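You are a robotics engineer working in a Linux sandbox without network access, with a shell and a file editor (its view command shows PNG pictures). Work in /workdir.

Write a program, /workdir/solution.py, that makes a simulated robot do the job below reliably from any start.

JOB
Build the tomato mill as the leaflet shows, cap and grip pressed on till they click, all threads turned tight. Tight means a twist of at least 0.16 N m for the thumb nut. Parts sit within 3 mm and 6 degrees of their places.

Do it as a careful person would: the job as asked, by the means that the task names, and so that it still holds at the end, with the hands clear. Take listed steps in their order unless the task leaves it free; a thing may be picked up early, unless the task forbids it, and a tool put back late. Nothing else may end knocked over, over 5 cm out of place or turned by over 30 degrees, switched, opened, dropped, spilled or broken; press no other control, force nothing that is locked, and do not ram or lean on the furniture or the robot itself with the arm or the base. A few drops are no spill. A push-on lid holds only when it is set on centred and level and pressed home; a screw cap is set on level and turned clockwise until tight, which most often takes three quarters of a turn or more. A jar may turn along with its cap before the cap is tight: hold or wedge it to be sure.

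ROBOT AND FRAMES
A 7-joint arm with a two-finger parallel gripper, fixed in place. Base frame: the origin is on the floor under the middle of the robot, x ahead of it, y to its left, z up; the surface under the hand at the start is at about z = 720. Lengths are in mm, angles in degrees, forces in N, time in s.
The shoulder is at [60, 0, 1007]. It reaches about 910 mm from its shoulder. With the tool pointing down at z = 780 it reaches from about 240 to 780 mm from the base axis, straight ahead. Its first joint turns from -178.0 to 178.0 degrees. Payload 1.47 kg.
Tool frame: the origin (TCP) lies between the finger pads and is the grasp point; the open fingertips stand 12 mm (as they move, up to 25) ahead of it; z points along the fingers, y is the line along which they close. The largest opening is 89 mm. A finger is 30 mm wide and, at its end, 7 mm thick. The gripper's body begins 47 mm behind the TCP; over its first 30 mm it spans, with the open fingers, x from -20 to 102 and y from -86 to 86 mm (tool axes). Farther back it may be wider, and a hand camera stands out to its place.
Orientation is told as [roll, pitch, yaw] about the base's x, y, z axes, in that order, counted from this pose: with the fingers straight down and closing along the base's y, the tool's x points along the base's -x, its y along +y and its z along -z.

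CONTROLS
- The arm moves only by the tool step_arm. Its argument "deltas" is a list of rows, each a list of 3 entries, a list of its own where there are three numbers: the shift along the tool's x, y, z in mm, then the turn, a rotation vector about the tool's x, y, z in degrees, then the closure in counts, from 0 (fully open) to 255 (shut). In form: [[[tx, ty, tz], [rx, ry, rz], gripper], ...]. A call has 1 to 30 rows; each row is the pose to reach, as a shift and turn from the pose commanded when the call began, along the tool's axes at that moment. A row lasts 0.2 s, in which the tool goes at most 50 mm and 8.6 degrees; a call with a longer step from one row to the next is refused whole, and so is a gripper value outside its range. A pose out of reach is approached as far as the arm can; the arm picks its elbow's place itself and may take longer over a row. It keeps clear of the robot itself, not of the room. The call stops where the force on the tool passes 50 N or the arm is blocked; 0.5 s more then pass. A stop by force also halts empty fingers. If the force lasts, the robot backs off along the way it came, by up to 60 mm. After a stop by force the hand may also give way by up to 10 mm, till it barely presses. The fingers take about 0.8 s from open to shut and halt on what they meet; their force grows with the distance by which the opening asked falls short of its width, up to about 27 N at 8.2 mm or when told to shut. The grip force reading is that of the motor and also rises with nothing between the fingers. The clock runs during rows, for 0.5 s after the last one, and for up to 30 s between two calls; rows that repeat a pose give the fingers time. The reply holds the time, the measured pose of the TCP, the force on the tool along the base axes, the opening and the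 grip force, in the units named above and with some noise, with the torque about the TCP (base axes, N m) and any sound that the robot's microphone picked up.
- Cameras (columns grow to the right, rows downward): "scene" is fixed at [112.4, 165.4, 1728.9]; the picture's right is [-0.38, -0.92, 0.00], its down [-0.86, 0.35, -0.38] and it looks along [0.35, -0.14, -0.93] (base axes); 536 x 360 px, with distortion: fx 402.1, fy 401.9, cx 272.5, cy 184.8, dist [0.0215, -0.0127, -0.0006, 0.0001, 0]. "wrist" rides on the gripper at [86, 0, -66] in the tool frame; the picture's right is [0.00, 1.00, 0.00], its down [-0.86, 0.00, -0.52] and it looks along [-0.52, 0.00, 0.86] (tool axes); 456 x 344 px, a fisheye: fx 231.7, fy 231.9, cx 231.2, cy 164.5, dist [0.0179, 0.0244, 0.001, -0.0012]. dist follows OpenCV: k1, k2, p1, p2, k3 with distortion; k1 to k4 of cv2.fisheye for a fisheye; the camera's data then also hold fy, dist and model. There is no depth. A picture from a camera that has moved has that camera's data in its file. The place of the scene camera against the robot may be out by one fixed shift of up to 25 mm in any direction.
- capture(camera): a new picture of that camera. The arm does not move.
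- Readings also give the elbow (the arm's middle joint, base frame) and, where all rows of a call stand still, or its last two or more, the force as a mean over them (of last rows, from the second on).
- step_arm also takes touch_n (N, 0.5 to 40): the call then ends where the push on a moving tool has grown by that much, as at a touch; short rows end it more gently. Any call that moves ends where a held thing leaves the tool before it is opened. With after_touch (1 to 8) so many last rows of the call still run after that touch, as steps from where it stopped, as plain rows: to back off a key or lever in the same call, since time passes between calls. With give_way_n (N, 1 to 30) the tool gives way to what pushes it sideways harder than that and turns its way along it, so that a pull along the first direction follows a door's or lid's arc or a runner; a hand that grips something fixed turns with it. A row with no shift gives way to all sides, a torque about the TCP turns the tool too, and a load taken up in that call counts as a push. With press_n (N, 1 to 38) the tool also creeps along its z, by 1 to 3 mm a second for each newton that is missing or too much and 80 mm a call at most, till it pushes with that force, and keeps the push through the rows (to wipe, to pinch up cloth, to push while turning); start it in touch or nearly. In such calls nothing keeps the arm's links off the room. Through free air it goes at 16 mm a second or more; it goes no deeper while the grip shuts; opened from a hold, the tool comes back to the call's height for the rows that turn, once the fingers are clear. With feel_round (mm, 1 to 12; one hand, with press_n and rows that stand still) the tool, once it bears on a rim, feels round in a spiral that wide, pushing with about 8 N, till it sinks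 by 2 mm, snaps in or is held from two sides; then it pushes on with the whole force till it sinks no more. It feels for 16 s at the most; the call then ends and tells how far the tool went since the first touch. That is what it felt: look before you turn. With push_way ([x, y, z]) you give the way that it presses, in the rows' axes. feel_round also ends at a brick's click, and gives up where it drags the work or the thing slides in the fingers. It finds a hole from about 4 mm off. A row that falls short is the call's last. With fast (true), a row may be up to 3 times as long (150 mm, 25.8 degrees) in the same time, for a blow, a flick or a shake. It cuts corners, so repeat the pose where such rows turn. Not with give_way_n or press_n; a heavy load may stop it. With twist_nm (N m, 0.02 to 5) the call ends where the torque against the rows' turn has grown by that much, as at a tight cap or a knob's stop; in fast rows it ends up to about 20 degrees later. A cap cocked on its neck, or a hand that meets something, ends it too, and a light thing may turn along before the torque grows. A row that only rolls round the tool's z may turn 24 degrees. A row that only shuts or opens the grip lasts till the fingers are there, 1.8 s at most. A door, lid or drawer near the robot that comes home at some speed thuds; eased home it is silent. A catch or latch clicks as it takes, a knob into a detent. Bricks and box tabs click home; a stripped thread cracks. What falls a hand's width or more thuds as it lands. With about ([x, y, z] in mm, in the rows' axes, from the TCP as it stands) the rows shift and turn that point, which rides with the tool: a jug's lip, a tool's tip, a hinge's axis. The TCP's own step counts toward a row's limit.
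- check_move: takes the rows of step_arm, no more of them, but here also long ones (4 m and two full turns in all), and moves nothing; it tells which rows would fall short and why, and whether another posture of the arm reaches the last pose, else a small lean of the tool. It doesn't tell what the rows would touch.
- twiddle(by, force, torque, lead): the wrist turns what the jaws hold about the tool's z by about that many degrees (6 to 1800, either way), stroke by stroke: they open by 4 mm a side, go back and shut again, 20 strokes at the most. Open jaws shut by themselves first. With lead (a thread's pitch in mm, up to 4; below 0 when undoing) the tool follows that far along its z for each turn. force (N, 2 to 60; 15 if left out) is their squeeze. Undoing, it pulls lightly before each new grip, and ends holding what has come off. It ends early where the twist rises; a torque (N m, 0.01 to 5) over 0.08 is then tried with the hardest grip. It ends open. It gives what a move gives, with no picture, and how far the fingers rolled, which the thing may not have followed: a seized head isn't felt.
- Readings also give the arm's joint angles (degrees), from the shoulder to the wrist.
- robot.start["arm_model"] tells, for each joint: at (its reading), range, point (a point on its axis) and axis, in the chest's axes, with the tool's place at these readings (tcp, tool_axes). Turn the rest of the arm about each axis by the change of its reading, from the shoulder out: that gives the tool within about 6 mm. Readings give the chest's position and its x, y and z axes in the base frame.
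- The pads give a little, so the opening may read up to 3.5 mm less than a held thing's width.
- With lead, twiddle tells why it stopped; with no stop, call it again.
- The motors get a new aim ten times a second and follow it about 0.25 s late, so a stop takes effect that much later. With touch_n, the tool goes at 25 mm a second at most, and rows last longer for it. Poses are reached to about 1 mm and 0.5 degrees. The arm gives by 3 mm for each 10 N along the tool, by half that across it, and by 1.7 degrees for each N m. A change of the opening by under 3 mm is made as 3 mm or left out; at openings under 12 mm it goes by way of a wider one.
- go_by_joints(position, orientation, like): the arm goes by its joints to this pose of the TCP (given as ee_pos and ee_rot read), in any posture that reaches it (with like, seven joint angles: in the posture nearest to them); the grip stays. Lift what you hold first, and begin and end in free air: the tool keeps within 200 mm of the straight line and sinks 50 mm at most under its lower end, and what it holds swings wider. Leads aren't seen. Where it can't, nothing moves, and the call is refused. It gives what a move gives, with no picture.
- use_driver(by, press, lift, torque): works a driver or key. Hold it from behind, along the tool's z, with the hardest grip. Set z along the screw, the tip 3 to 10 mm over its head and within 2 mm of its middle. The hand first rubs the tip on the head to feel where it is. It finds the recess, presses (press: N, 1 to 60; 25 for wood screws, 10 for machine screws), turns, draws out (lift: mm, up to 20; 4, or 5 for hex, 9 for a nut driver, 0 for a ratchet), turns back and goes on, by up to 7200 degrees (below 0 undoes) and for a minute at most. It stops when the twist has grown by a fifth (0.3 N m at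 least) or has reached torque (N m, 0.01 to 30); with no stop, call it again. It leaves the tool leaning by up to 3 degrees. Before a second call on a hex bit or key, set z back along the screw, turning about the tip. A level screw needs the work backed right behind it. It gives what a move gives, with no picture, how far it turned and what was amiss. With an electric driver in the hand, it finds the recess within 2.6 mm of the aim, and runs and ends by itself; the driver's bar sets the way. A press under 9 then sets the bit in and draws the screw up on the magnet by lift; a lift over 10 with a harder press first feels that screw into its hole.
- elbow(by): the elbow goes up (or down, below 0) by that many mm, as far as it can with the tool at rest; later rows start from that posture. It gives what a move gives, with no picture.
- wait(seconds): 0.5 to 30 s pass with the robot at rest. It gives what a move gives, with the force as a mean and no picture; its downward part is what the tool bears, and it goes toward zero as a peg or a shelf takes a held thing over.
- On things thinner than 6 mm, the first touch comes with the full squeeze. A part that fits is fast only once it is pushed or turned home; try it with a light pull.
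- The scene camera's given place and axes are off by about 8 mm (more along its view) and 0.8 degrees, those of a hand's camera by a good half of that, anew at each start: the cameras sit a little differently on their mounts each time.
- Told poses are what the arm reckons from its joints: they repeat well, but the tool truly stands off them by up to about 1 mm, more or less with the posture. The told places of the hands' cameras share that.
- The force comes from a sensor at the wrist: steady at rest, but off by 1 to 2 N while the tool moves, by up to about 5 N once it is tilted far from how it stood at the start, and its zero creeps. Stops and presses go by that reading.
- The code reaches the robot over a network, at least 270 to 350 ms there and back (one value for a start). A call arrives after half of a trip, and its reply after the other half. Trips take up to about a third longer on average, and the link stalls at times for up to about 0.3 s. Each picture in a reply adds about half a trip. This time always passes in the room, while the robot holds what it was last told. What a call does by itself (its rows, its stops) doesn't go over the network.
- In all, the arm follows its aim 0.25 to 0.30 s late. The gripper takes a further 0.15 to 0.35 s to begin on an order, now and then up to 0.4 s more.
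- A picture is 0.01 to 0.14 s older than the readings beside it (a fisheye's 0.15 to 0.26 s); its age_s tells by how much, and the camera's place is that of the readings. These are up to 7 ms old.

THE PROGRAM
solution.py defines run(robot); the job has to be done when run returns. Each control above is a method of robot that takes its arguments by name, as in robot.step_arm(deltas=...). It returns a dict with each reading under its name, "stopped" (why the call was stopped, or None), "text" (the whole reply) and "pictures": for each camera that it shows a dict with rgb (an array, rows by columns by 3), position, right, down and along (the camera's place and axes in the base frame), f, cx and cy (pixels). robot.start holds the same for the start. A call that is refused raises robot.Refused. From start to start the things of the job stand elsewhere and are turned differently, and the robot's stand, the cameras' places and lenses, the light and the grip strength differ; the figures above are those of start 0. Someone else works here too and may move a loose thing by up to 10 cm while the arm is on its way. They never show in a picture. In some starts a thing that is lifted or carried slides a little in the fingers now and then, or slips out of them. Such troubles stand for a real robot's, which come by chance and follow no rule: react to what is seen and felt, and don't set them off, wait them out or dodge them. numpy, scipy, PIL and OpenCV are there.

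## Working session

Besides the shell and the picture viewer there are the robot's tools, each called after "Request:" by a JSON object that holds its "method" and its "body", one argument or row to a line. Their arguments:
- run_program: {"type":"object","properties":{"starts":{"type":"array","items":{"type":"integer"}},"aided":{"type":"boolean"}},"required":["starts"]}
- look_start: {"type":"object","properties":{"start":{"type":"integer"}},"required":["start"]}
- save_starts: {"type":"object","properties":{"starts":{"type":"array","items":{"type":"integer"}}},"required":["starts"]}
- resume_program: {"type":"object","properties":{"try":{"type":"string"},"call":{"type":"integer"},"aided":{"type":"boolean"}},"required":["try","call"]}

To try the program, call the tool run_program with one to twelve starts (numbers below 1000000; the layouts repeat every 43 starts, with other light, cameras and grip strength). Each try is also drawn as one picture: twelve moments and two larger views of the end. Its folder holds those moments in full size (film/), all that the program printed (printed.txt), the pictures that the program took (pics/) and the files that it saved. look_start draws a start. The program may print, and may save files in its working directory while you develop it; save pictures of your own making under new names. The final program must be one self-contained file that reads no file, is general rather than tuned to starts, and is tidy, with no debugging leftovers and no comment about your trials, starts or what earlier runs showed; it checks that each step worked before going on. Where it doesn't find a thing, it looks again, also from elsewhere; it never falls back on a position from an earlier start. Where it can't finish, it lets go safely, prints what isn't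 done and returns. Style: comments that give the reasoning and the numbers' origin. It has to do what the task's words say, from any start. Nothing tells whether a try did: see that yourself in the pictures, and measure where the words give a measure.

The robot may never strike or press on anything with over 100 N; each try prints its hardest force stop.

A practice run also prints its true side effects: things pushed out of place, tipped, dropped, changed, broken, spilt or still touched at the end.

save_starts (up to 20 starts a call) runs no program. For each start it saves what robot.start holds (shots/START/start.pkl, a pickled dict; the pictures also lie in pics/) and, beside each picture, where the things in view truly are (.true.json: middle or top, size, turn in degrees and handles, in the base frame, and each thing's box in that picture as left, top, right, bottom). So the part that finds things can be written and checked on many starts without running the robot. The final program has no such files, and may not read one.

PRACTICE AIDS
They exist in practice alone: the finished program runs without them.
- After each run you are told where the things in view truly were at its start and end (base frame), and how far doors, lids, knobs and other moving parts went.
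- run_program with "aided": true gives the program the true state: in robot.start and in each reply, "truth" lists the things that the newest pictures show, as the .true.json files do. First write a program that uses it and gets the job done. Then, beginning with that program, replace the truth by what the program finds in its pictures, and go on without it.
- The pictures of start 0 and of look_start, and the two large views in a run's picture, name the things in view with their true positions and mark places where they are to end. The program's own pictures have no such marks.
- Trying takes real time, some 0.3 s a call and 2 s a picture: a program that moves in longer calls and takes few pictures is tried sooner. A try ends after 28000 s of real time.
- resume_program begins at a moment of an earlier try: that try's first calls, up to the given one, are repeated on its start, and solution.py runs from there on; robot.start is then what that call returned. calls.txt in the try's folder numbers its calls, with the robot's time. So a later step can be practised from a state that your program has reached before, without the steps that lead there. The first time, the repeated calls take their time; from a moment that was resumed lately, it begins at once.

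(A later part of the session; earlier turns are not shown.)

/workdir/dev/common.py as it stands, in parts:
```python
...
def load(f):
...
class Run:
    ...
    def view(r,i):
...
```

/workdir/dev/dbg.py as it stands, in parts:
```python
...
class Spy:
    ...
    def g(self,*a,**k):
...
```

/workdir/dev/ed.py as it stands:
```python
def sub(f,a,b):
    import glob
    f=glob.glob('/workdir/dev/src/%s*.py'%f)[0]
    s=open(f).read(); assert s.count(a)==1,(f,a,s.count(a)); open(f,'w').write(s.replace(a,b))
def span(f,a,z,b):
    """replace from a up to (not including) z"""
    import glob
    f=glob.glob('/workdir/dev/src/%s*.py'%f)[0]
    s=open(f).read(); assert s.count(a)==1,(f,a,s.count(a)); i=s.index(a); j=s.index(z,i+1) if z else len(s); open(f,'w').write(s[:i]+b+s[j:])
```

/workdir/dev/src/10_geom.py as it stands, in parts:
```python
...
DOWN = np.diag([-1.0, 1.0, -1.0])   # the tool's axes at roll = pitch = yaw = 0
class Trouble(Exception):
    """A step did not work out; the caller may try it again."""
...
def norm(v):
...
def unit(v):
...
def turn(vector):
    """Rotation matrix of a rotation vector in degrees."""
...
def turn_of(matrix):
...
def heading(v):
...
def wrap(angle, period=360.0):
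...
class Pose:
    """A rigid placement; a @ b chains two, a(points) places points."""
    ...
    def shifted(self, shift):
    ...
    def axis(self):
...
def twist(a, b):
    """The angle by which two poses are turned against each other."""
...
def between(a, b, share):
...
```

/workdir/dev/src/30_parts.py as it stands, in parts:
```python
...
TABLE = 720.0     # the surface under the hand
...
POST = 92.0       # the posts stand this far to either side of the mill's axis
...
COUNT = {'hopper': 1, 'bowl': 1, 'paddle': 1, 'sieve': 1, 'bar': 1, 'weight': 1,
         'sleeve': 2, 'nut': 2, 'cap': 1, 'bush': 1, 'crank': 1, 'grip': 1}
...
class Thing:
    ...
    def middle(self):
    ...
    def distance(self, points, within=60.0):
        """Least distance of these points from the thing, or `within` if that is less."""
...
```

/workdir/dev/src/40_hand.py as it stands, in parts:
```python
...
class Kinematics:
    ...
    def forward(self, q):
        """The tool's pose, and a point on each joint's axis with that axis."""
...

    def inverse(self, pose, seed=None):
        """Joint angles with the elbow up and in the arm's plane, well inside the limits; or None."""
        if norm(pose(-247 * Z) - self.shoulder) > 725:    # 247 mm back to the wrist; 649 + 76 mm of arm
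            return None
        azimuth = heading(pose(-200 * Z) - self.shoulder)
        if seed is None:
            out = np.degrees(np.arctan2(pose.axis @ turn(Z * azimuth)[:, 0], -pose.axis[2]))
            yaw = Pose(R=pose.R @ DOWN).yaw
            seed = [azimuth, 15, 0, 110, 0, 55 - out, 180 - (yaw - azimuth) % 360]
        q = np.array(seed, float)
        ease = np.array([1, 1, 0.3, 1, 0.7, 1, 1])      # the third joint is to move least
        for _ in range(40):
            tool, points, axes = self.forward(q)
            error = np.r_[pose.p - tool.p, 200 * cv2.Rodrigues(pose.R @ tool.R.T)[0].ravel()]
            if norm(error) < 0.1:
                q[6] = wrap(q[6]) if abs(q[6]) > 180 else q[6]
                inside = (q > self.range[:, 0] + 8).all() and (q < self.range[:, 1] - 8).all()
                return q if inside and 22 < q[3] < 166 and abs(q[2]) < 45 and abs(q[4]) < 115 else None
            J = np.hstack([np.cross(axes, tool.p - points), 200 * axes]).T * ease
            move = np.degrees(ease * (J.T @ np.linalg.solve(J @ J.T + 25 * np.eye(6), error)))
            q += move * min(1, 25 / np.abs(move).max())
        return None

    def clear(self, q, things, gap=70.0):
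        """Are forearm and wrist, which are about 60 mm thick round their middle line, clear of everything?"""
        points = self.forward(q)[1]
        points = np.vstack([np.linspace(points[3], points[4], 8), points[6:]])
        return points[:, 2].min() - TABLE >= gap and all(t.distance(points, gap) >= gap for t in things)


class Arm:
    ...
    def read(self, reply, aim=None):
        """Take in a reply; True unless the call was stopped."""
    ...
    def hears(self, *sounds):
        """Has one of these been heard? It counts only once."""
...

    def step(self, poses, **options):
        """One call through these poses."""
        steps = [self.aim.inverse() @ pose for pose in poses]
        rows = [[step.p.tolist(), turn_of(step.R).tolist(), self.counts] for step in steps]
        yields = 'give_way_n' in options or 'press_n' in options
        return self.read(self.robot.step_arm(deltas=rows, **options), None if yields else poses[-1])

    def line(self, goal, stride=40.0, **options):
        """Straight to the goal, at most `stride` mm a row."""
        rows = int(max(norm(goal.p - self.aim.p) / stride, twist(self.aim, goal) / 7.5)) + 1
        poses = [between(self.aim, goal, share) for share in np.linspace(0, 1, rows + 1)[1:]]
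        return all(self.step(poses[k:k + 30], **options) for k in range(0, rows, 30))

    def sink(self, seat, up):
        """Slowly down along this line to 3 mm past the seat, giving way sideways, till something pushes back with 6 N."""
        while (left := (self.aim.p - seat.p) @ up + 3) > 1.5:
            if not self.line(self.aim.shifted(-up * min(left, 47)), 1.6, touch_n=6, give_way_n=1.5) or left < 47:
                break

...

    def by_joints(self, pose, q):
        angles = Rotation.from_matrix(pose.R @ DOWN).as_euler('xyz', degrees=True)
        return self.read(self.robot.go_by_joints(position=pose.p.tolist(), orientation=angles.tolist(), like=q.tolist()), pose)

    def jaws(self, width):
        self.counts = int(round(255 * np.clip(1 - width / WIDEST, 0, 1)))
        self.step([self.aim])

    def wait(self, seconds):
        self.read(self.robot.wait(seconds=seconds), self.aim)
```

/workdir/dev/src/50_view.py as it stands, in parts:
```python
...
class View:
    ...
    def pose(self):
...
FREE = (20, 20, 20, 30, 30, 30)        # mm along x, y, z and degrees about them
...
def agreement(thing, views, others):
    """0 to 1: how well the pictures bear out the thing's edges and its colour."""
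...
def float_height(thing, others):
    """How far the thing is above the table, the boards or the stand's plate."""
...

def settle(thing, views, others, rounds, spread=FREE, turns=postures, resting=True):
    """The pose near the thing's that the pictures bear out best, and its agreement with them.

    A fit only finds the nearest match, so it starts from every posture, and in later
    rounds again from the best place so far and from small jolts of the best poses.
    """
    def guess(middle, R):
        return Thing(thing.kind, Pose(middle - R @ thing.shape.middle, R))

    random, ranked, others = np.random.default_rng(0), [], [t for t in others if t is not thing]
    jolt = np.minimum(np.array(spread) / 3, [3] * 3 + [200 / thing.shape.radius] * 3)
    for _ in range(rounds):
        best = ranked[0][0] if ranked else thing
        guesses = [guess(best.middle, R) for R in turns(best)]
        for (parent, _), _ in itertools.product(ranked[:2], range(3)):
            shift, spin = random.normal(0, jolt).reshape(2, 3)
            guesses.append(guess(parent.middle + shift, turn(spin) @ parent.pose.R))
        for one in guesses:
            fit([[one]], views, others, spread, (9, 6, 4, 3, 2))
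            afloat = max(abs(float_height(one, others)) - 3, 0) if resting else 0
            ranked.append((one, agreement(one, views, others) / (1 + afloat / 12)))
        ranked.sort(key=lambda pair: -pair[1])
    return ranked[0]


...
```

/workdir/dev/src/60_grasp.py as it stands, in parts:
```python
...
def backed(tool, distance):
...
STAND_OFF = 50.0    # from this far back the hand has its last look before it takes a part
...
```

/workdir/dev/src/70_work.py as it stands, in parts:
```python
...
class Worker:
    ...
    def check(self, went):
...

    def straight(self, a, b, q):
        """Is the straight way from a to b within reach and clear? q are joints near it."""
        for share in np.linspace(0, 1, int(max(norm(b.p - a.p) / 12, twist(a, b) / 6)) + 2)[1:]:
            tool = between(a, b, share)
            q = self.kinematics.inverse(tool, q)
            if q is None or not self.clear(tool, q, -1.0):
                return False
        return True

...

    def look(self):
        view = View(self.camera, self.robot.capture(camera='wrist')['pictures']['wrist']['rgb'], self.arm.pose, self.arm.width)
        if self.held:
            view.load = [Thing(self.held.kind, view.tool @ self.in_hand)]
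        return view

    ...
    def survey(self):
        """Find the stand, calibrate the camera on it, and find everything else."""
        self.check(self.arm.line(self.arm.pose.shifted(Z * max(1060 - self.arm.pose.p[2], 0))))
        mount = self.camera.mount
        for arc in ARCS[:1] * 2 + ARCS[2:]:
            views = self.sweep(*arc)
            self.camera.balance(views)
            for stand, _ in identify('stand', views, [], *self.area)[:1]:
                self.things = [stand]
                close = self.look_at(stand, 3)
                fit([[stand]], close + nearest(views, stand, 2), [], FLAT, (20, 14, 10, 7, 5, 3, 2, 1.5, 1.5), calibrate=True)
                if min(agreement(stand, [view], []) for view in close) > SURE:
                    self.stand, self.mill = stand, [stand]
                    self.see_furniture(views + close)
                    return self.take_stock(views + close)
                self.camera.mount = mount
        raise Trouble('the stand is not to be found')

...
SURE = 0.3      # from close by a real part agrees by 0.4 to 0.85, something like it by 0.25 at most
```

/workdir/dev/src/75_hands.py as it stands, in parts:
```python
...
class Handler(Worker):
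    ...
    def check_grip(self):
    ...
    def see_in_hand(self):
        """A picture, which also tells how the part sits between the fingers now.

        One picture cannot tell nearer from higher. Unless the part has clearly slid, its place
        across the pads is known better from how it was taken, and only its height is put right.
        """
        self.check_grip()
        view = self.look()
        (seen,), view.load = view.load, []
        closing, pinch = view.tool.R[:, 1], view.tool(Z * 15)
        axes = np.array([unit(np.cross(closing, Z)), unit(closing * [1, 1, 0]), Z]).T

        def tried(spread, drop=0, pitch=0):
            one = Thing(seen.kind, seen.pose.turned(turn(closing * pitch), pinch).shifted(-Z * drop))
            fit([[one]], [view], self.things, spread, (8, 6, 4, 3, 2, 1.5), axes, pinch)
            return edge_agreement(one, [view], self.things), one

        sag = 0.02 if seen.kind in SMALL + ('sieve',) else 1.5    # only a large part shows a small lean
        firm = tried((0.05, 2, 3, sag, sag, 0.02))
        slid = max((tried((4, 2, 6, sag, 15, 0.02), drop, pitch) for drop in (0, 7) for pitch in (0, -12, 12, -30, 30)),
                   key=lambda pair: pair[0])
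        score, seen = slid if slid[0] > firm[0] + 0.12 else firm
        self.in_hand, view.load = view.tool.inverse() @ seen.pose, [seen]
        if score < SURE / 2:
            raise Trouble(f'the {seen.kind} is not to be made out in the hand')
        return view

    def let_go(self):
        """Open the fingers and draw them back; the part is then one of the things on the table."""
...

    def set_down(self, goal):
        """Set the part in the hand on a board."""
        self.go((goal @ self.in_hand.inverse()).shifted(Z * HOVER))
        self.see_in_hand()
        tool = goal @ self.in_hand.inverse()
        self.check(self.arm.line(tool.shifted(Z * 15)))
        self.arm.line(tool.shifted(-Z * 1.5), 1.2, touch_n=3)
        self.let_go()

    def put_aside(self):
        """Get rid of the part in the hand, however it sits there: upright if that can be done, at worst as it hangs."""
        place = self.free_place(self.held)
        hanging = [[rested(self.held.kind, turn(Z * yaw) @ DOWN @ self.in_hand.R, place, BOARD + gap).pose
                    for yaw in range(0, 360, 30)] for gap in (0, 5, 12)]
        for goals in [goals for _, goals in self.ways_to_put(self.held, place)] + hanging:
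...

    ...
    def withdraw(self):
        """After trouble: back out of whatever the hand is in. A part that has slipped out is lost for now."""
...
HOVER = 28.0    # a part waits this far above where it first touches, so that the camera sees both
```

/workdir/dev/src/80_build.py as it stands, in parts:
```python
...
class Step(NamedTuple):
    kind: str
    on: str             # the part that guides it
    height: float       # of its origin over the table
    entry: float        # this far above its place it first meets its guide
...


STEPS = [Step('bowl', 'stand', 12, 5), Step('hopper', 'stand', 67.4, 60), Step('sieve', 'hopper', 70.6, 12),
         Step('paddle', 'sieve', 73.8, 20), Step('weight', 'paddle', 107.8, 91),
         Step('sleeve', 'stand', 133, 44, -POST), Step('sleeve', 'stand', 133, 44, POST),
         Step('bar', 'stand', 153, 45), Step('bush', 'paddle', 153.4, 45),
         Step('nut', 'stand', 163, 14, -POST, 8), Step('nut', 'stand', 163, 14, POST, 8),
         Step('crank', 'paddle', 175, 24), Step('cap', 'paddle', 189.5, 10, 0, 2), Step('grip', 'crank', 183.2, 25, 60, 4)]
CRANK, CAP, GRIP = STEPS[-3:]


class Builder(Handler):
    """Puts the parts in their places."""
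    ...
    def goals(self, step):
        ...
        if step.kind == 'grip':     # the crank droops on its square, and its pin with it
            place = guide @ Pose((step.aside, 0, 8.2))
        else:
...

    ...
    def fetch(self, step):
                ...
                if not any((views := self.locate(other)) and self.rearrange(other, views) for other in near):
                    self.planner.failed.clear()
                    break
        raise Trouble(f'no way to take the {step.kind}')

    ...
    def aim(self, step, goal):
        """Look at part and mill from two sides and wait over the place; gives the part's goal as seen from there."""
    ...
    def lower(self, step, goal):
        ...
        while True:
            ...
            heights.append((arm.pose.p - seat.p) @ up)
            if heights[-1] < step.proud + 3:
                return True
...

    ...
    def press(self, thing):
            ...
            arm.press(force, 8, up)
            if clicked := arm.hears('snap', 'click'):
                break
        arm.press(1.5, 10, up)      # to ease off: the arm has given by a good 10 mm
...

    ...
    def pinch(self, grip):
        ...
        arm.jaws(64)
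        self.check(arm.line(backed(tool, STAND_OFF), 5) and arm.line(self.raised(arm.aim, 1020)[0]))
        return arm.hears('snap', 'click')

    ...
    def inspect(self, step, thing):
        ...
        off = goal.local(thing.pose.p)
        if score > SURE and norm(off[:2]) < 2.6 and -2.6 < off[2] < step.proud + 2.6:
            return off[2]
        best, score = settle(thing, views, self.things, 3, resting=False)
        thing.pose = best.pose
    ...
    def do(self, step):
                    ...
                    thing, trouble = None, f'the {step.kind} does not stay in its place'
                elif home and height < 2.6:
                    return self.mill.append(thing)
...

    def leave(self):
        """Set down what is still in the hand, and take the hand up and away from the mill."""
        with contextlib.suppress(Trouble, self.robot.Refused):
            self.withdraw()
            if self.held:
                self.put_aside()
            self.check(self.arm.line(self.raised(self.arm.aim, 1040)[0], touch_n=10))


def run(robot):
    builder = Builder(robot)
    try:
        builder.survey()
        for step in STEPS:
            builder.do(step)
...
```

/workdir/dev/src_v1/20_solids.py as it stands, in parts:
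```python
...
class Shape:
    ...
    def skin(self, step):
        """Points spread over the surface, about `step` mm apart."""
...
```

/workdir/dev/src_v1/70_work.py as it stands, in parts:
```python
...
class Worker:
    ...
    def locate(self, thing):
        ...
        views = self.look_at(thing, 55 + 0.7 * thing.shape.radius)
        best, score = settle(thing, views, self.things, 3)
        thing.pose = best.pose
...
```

```bash
cd /workdir/runs; grep -h '^lower' 015*/log.txt 021*/log.txt | sed -E 's/^lower ([a-z]+) (True|False) left \[[^ ]* [^ ]* ([^]]*)\].*/\1 \2 \3/' | sort | awk '{k=$1; a[k]=a[k] " " substr($2,1,1) $3} END{for(k in a) print k, a[k]}'; cat 021_start4/calls.txt | sed -n 1,12p | cut -c1-200
```

```text
sieve  T0.9 T1.1 T1.2 T1.3 T1.6 T1.6 T1.6 T1.6 T1.7 T2.3
cap  T2.3 T2.5 T2.6 T3.2
weight  T0.2 T0.5 T0.5 T0.7 T0.8 T1.0 T1.0 T1.0 T1.6 T1.7
nut  T8.1 T8.2 T8.3 T8.3 T8.6 T8.7 T8.8 T8.9 T8.9 T9.0 T9.0 T9.2 T9.2 T9.2 T9.2 T9.5
hopper  T-0.0 T-0.3 T-0.3 T-0.4 T-0.5 T-0.7 T-0.8 T-0.9 T-1.0 T-1.3
bush  T1.0 T1.1 T1.3 T1.4 T1.5 T1.6 T1.7 T2.1 T2.2
crank  T1.6 T1.7 T2.1 T2.1 T2.7 T2.9
paddle  T1.2 T1.3 T1.3 T1.3 T1.4 T1.5 T1.5 T1.6 T1.6 T1.8
bowl  T-1.3 T-1.3 T0.3 T0.7 T1.0 T1.2 T1.3 T1.5 T1.9 T1.9 T2.2
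sleeve  T-0.0 T-0.2 T0.1 T0.3 T0.3 T0.3 T0.4 T0.4 T0.6 T0.6 T0.6 T0.7 T0.8 T0.9 T1.0 T1.1 T1.1 T1.4
grip  T-0.0 T1.3 T1.3 T1.7
bar  T-0.3 T0.0 T0.1 T0.5 T0.7 T0.7 T0.8 T1.1 T1.2
1 1.0 s step_arm
2 3.7 s go_by_joints
3 6.4 s go_by_joints
4 7.0 s capture
5 9.2 s go_by_joints
6 9.7 s capture
7 11.9 s go_by_joints
8 12.3 s capture
9 14.5 s go_by_joints
10 15.0 s capture
11 16.9 s go_by_joints
12 17.4 s capture
```

```bash
cd /workdir/dev; cat > x.py <<'E'
from ed import *
span('40','    def inverse(self, pose, seed=None):','    def clear(self, q, things','''    def solve(self, pose, seed):
        """Joint angles near the seed that put the tool at this pose; or None."""
        if norm(pose(-247 * Z) - self.shoulder) > 725:    # 247 mm back to the wrist; 649 + 76 mm of arm
            return None
        q = np.array(seed, float)
        ease = np.array([1, 1, 0.3, 1, 0.7, 1, 1])      # the third joint is to move least
        for _ in range(40):
            tool, points, axes = self.forward(q)
            error = np.r_[pose.p - tool.p, 200 * cv2.Rodrigues(pose.R @ tool.R.T)[0].ravel()]
            if norm(error) < 0.1:
                return q
            J = np.hstack([np.cross(axes, tool.p - points), 200 * axes]).T * ease
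            move = np.degrees(ease * (J.T @ np.linalg.solve(J @ J.T + 25 * np.eye(6), error)))
            q += move * min(1, 25 / np.abs(move).max())
        return None

    def inverse(self, pose, seed=None):
        """Joint angles of the usual posture: elbow up and in the arm's plane, well inside the limits; or None."""
        if seed is None:
            azimuth = heading(pose(-200 * Z) - self.shoulder)
            out = np.degrees(np.arctan2(pose.axis @ turn(Z * azimuth)[:, 0], -pose.axis[2]))
            seed = [azimuth, 15, 0, 110, 0, 55 - out, 180 - (Pose(R=pose.R @ DOWN).yaw - azimuth) % 360]
        if (q := self.solve(pose, seed)) is None:
            return None
        q[6] = wrap(q[6])
        inside = (q > self.range[:, 0] + 8).all() and (q < self.range[:, 1] - 8).all()
        return q if inside and 22 < q[3] < 166 and abs(q[2]) < 45 and abs(q[4]) < 115 else None

    def way(self, first, last):
        """Even steps of the joints, each of which moves the tool by some 30 mm or 8 degrees at most."""
        return np.linspace(first, last, int(np.abs(last - first) @ [1, 1, 1, 1, 0.5, 0.5, 0.25] / 2) + 2)[1:]

''')
span('40','    def step(self, poses','    def sink(','''    def step(self, poses, **options):
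        """Through these poses, one to a row; True unless it was stopped."""
        for call in (poses[k:k + 30] for k in range(0, len(poses), 30)):
            steps = [self.aim.inverse() @ pose for pose in call]
            rows = [[step.p.tolist(), turn_of(step.R).tolist(), self.counts] for step in steps]
            yields = 'give_way_n' in options or 'press_n' in options
            if not self.read(self.robot.step_arm(deltas=rows, **options), None if yields else call[-1]):
                return False
        return True

    def line(self, goal, stride=40.0, **options):
        """Straight to the goal, at most `stride` mm a row."""
        rows = int(max(norm(goal.p - self.aim.p) / stride, twist(self.aim, goal) / 7.5)) + 1
        return self.step([between(self.aim, goal, share) for share in np.linspace(0, 1, rows + 1)[1:]], **options)

''')
span('40','    def by_joints(','    def jaws(','''    def by_joints(self, pose, q):
        """To this pose in this posture. Some ways, as through a straight wrist, are refused: rows can follow those."""
        angles = Rotation.from_matrix(pose.R @ DOWN).as_euler('xyz', degrees=True).tolist()
        try:
            return self.read(self.robot.go_by_joints(position=pose.p.tolist(), orientation=angles, like=q.tolist()), pose)
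        except self.robot.Refused:
            way = [self.kinematics.forward(q)[0] for q in self.kinematics.way(self.q, q)]
            return self.line(way[0]) and self.step(way[1:-1]) and self.line(pose)

''')
span('70','    def straight(self','    def look(self)','''    def straight(self, a, b, q, solve):
        """Is the straight way from a to b within reach and clear? q are joints near it."""
        for share in np.linspace(0, 1, int(max(norm(b.p - a.p) / 12, twist(a, b) / 6)) + 2)[1:]:
            tool = between(a, b, share)
            q = solve(tool, q)
            if q is None or not self.clear(tool, q, -1.0):
                return False
        return True

    def raised(self, tool, height, posture=None):
        """The pose lifted to this height, and drawn in or out as far as reach demands.

        With it come its joints, in the usual posture unless another is given.
        """
        tool = tool.shifted(Z * max(height - tool.p[2], 0))
        for _ in range(25):
            q = self.kinematics.inverse(tool) if posture is None else self.kinematics.solve(tool, posture)
            if q is not None and (posture is None or q[3] > min(22, posture[3] - 3)):
                return tool, q
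            out = (tool.p - self.kinematics.shoulder) * [1, 1, 0]
            tool = tool.shifted(unit(out) * (-15 if norm(out) > 450 else 15))
        return tool, None

    def rise(self, height, **options):
        self.check(self.arm.line(self.raised(self.arm.aim, height, self.arm.q)[0], **options))

    def go(self, goal):
        """Through free air to the goal: up as far as needed, over by the joints, and down.

        Rows let the elbow wander off to the side; this brings the arm back to the usual posture.
        """
        arm, kinematics = self.arm, self.kinematics
        for height in (0, 800, 840, 880, 920, 960, 1000, 1040, 1080, 1120, 1200):
            (a, first), (b, last) = self.raised(arm.aim, height, arm.q), self.raised(goal, height)
            if (first is not None and last is not None
                    and all(self.clear(kinematics.forward(q)[0], q, 7.0) for q in kinematics.way(first, last))
                    and self.straight(arm.aim, a, first, kinematics.solve) and self.straight(b, goal, last, kinematics.inverse)):
                break
        else:
            raise Trouble('no clear way')
        if norm(a.p - arm.aim.p) > 1:
            self.check(arm.line(a))
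        # Pieces of up to 60 degrees keep the joints' own way close to the one that was checked.
        pieces = int(np.abs((last - arm.q) * [1, 1, 1, 1, 1, 1, 0.4]).max() / 60) + 1
        for q in np.linspace(arm.q, last, pieces + 1)[1:-1]:
            self.check(arm.by_joints(kinematics.forward(q)[0], q))
        self.check(arm.by_joints(b, last))
        if norm(goal.p - b.p) > 1:
            self.check(arm.line(goal))
        if norm(goal.p - arm.pose.p) > 4:
            raise Trouble('the arm fell short')

''')
sub('70',"self.check(self.arm.line(self.arm.pose.shifted(Z * max(1060 - self.arm.pose.p[2], 0))))","self.things = [Thing('unknown', Pose(Z * TABLE))]")
sub('70',"self.things = [Thing('unknown', Pose(Z * TABLE))]","self.rise(1060)")
sub('80',"""        self.check(arm.line(backed(tool, STAND_OFF), 5) and arm.line(self.raised(arm.aim, 1020)[0]))
""","""        self.check(arm.line(backed(tool, STAND_OFF), 5))
        self.rise(1020)
""")
span('80','    def leave(self):','def run(robot)','''    def leave(self):
        """Set down what is still in the hand, if need be right where it is, and take the hand up and away from the mill."""
        with contextlib.suppress(Trouble, self.robot.Refused):
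            self.withdraw()
            if self.held:
                self.put_aside()
        with contextlib.suppress(Trouble, self.robot.Refused):
            if self.held:
                self.arm.line(self.arm.aim.shifted(Z * (TABLE - self.arm.aim.p[2])), 2.5, touch_n=3)
                self.let_go()
            self.rise(1040, touch_n=10)


''')
span('80',"STEPS = [Step(","CRANK, CAP, GRIP",'''STEPS = [Step('bowl', 'stand', 12.5, 5), Step('hopper', 'stand', 67.4, 60), Step('sieve', 'hopper', 71, 12),
         Step('paddle', 'sieve', 74.5, 20), Step('weight', 'paddle', 108.3, 91),
         Step('sleeve', 'stand', 133, 44, -POST), Step('sleeve', 'stand', 133, 44, POST),
         Step('bar', 'stand', 153, 45), Step('bush', 'paddle', 154.2, 45),
         Step('nut', 'stand', 163, 14, -POST, 8), Step('nut', 'stand', 163, 14, POST, 8),
         Step('crank', 'paddle', 176.5, 23), Step('cap', 'paddle', 190.3, 10, 0, 2), Step('grip', 'crank', 9.2, 24, 60, 3)]
''')
sub('80',"    height: float       # of its origin over the table","    height: float       # of its origin over the table; the grip's over the crank's")
sub('80',"Pose((step.aside, 0, 8.2))","Pose((step.aside, 0, step.height))")
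sub('80',"CRANK, CAP, GRIP = STEPS[-3:]\n","""CRANK, CAP, GRIP = STEPS[-3:]
# The guides hold a part to about 1 mm and the pictures show it to about 2; one that is caught on its guide is 8 mm off or more.
SEATED = 3.5
""")
sub('80',"heights[-1] < step.proud + 3:","heights[-1] < step.proud + SEATED:")
sub('80',"norm(off[:2]) < 2.6 and -2.6 < off[2] < step.proud + 2.6","norm(off[:2]) < SEATED and -SEATED < off[2] < step.proud + SEATED")
sub('80',"elif home and height < 2.6:","elif home and height < SEATED:")
sub('80',"""        self.planner.failed.clear()
        for _ in range(12):""","""        self.planner.failed.clear()
        self.arm.hears(*CLICKS)     # so that those of earlier steps do not count
        for _ in range(12):""")
sub('80',"arm.hears('snap', 'click'):\n                break","arm.hears(*CLICKS):\n                break")
sub('80',"return arm.hears('snap', 'click')","return arm.hears(*CLICKS)")
sub('80',"SEATED = 3.5\n","SEATED = 3.5\nCLICKS = 'snap', 'click'\n")
sub('80',"best, score = settle(thing, views, self.things, 3, resting=False)","best, score = settle(thing, views, self.things, 3)")
sub('50',"def settle(thing, views, others, rounds, spread=FREE, turns=postures, resting=True):","def settle(thing, views, others, rounds, spread=FREE, turns=postures):")
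sub('50',"""            afloat = max(abs(float_height(one, others)) - 3, 0) if resting else 0
            ranked.append((one, agreement(one, views, others) / (1 + afloat / 12)))""","""            ranked.append((one, agreement(one, views, others) / (1 + max(unsupported(one, others) - 3, 0) / 12)))""")
sub('50',"def settle(thing","""def unsupported(thing, others):
    \"\"\"How far the thing is from resting on the floor under it or on another part.\"\"\"
    afloat = float_height(thing, others)
    if afloat < 3:
        return abs(afloat)
    under = thing.pose(thing.shape.skin(4))
    under = under[under[:, 2] < thing.middle[2]]
    return min([afloat] + [abs(t.distance(under, afloat)) for t in others if t.kind in COUNT or t.kind == 'stand'])


def settle(thing""")
sub('75',"""        self.in_hand, view.load = view.tool.inverse() @ seen.pose, [seen]
        if score < SURE / 2:
            raise Trouble(f'the {seen.kind} is not to be made out in the hand')
        return view""","""        if score < SURE / 2:
            raise Trouble(f'the {seen.kind} is not to be made out in the hand')
        self.in_hand, view.load = view.tool.inverse() @ seen.pose, [seen]
        return view""")
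span('75',"    def set_down(self","    def put_aside(",'''    def set_down(self, goal):
        """Set the part in the hand on a board; by touch alone if it is not to be made out."""
        self.go((goal @ self.in_hand.inverse()).shifted(Z * HOVER))
        self.check_grip()
        with contextlib.suppress(Trouble):
            self.see_in_hand()
        self.arm.line((goal @ self.in_hand.inverse()).shifted(-Z * 1.5), 1.2, touch_n=3)
        self.let_go()

''')
E
python x.py && grep -n "resting=\|unwind" -r src *.py | grep -v '^x.py' | head; cat r1.py | head -40; python mk.py
```

```text
from common import *
class Stop(Exception): pass
for name,kind,pos in (('021_start5','cap',(299.3,-143.6,795.3)),('021_start36','crank',(351.8,84.6,789.1)),('021_start39','nut',(460.9,263.4,801.5))):
    r=Run(name); i=len(r.S)-1
    class Fake: start=r.d['start']
    b=Builder(Fake); st=r.S[i]['before']; b.things=things_of(st); b.mill=[b.things[k] for k in st['mill']]; b.stand=b.mill[0]
    c=r.S[i]; t=min(b.loose(kind),key=lambda t:norm(t.middle-c['p']))
    def take(thing,views,plan):
        b.held=thing; b.in_hand=plan.hold.tool.inverse(); b.things.remove(thing); b.arm.aim=b.arm.pose=plan.pick.shifted(Z*45); b.arm.q=b.kinematics.inverse(b.arm.aim); b.arm.width=plan.hold.width; print(name,'pick',b.arm.aim.p.round(),b.arm.q.round())
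    def line(g,*a,**k): b.arm.aim=b.arm.pose=g; b.arm.q=b.kinematics.inverse(g); print('  line',g.p.round(),b.arm.q.round()); return True
    def bj(g,q): b.arm.aim=b.arm.pose=g; b.arm.q=q; print('  joints',g.p.round(),q.round(),Rotation.from_matrix(g.R@DOWN).as_euler('xyz',degrees=True).round()); return True
    def sih(): raise Stop
    b.take=take; b.arm.line=line; b.arm.by_joints=bj; b.see_in_hand=sih
    try: b.rearrange(t,[])
    except Stop: pass
```

```bash
cd /workdir/dev; cat > x.py <<'E'
from ed import *
span('70',"        arm, kinematics = self.arm, self.kinematics\n        for height in","        else:\n            raise Trouble('no clear way')",'''        arm, kinematics = self.arm, self.kinematics
        floor = min(arm.aim.p[2], goal.p[2]) - 50       # lower down there may be things that are not known yet
        for height in (0, 800, 840, 880, 920, 960, 1000, 1040, 1080, 1120, 1200):
            (a, first), (b, last) = self.raised(arm.aim, height, arm.q), self.raised(goal, height)
            if first is None or last is None:
                continue
            way = ((kinematics.forward(q)[0], q) for q in kinematics.way(first, last))
            if (all(tool.p[2] > floor and self.clear(tool, q, 7.0) for tool, q in way)
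                    and self.straight(arm.aim, a, first, kinematics.solve) and self.straight(b, goal, last, kinematics.inverse)):
                break
''')
E
python x.py; python mk.py; cat > r2.py <<'E'
from common import *
import glob,pickle
class Stop(Exception): pass
for n in range(43):
    d=pickle.load(open('/workdir/shots/%d/start.pkl'%n,'rb'))
    class Fake: start=d
    b=Builder(Fake); out=[]
    def line(g,*a,**k): b.arm.aim=b.arm.pose=g; b.arm.q=b.kinematics.solve(g,b.arm.q); out.append('L%d'%g.p[2]); return True
    def bj(g,q):
        P=np.array([b.kinematics.forward(x)[0].p for x in b.kinematics.way(b.arm.q,q)])
        b.arm.aim=b.arm.pose=g; b.arm.q=q; out.append('J%d(r%d-%d)'%(P[:,2].min(),norm(P[:,:2]).min(),norm(P[:,:2]).max())); return True
    def look(): raise Stop
    b.arm.line=line; b.arm.by_joints=bj; b.look=look
    try: b.survey()
    except Stop: pass
    except Trouble as e: out.append(str(e))
    print(n,' '.join(out),b.arm.q.round())
E
OMP_NUM_THREADS=1 python r2.py
```

```text
0 L1060 J1045(r448-481) [-40. -31.   0. 146.   0.  32.  -0.]
1 L1060 J1055(r526-535) J1046(r481-526) [-40. -31.  -0. 146.  -0.  32.   0.]
2 L1060 J1055(r515-533) J1048(r481-514) [-40. -31.  -0. 146.  -0.  33.   0.]
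3 L1060 J1055(r525-535) J1045(r481-524) [-40. -31.   0. 146.   0.  32.  -0.]
4 L1074 J1052(r437-467) J1045(r468-481) [-40. -31.  -0. 146.  -0.  32.   0.]
5 L1071 J1055(r363-439) J1046(r440-481) [-40. -31.  -0. 146.  -0.  32.   0.]
6 L1060 J1061(r447-462) J1046(r449-481) [-40. -31.   0. 146.   0.  32.  -0.]
7 L1060 J1061(r427-439) J1045(r426-427) [100. -31.   0. 146.   0.  32.  -0.]
8 L1068 J1046(r427-454) [100. -31.  -0. 146.  -0.  32.   0.]
9 L1060 J1043(r374-427) [100. -31.   0. 146.   0.  32.  -0.]
10 L1060 J1061(r465-475) J1096(r465-472) J1046(r473-481) [-40. -31.   0. 146.   0.  32.  -0.]
11 L1076 J1066(r408-457) J1046(r458-482) [-40. -31.  -0. 146.   0.  32.  -0.]
12 L1060 J1052(r502-514) J1046(r481-513) [-40. -31.  -0. 146.  -0.  32.   0.]
13 L1060 L1200 J1049(r464-500) J1030(r500-504) J1061(r481-504) L1046 [-40. -31.  -0. 146.  -0.  32.   0.]
14 L1060 J1055(r492-533) J1046(r427-491) [100. -31.  -0. 146.  -0.  32.   0.]
15 L1060 J1046(r481-533) [-40. -31.  -0. 146.  -0.  32.   0.]
16 L1065 J1056(r519-525) J1046(r482-521) [-40. -31.  -0. 146.  -0.  32.   0.]
17 L1060 J1051(r449-479) J1045(r480-484) [-40. -31.   0. 146.   0.  32.  -0.]
18 L1060 J1044(r381-428) [100. -31.  -0. 146.  -0.  32.   0.]
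19 L1060 J1046(r428-462) [100. -31.  -0. 146.  -0.  32.   0.]
20 L1060 J1045(r427-489) [100. -31.  -0. 146.  -0.  32.   0.]
21 L1068 J1069(r454-462) J1046(r457-482) [-40. -31.  -0. 146.  -0.  32.   0.]
22 L1060 J1056(r491-533) J1046(r428-490) [100. -31.   0. 146.   0.  32.  -0.]
23 L1060 J1061(r447-462) J1046(r450-481) [-40. -31.  -0. 146.  -0.  32.   0.]
24 L1060 J1061(r459-462) J1091(r460-471) J1046(r471-481) [-40. -31.   0. 146.   0.  32.  -0.]
25 L1060 J1045(r427-435) [100. -31.   0. 146.   0.  32.  -0.]
26 L1060 J1046(r427-504) [100. -31.  -0. 146.  -0.  32.   0.]
27 L1060 J1061(r446-462) J1046(r448-482) [-40. -31.  -0. 146.  -0.  32.   0.]
28 L1060 J1044(r421-432) [100. -31.  -0. 146.  -0.  32.   0.]
29 L1065 J1050(r463-480) J1046(r480-483) [-40. -31.   0. 146.   0.  32.  -0.]
30 L1060 J1061(r443-467) J1046(r428-442) [100. -31.   0. 146.   0.  32.  -0.]
31 L1060 J1049(r463-489) J1046(r482-490) [-40. -31.   0. 146.   0.  32.  -0.]
32 L1060 J1050(r463-479) J1045(r464-479) J1045(r427-464) [100. -31.  -0. 146.  -0.  32.   0.]
33 L1060 J1061(r449-477) J1046(r427-449) [100. -31.  -0. 146.  -0.  32.   0.]
34 L1060 J1043(r392-427) [100. -31.  -0. 146.  -0.  32.   0.]
35 L1060 J1060(r461-490) J1045(r427-461) [100. -31.   0. 146.  -0.  32.   0.]
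36 L1060 J1046(r427-457) [100. -31.   0. 146.   0.  32.  -0.]
37 L1060 J1060(r462-463) J1087(r464-474) J1046(r475-482) [-40. -31.  -0. 146.  -0.  32.   0.]
38 L1060 J1061(r449-462) J1046(r451-480) [-40. -31.  -0. 146.   0.  32.  -0.]
39 L1061 J1047(r392-464) J1045(r465-483) [-40. -31.   0. 146.   0.  33.  -0.]
40 L1072 J1045(r427-464) [100. -31.   0. 146.   0.  32.  -0.]
41 L1060 J1043(r392-427) [100. -31.  -0. 146.   0.  32.  -0.]
42 L1061 J1061(r381-431) J1045(r432-481) [-40. -31.   0. 146.   0.  32.  -0.]
```

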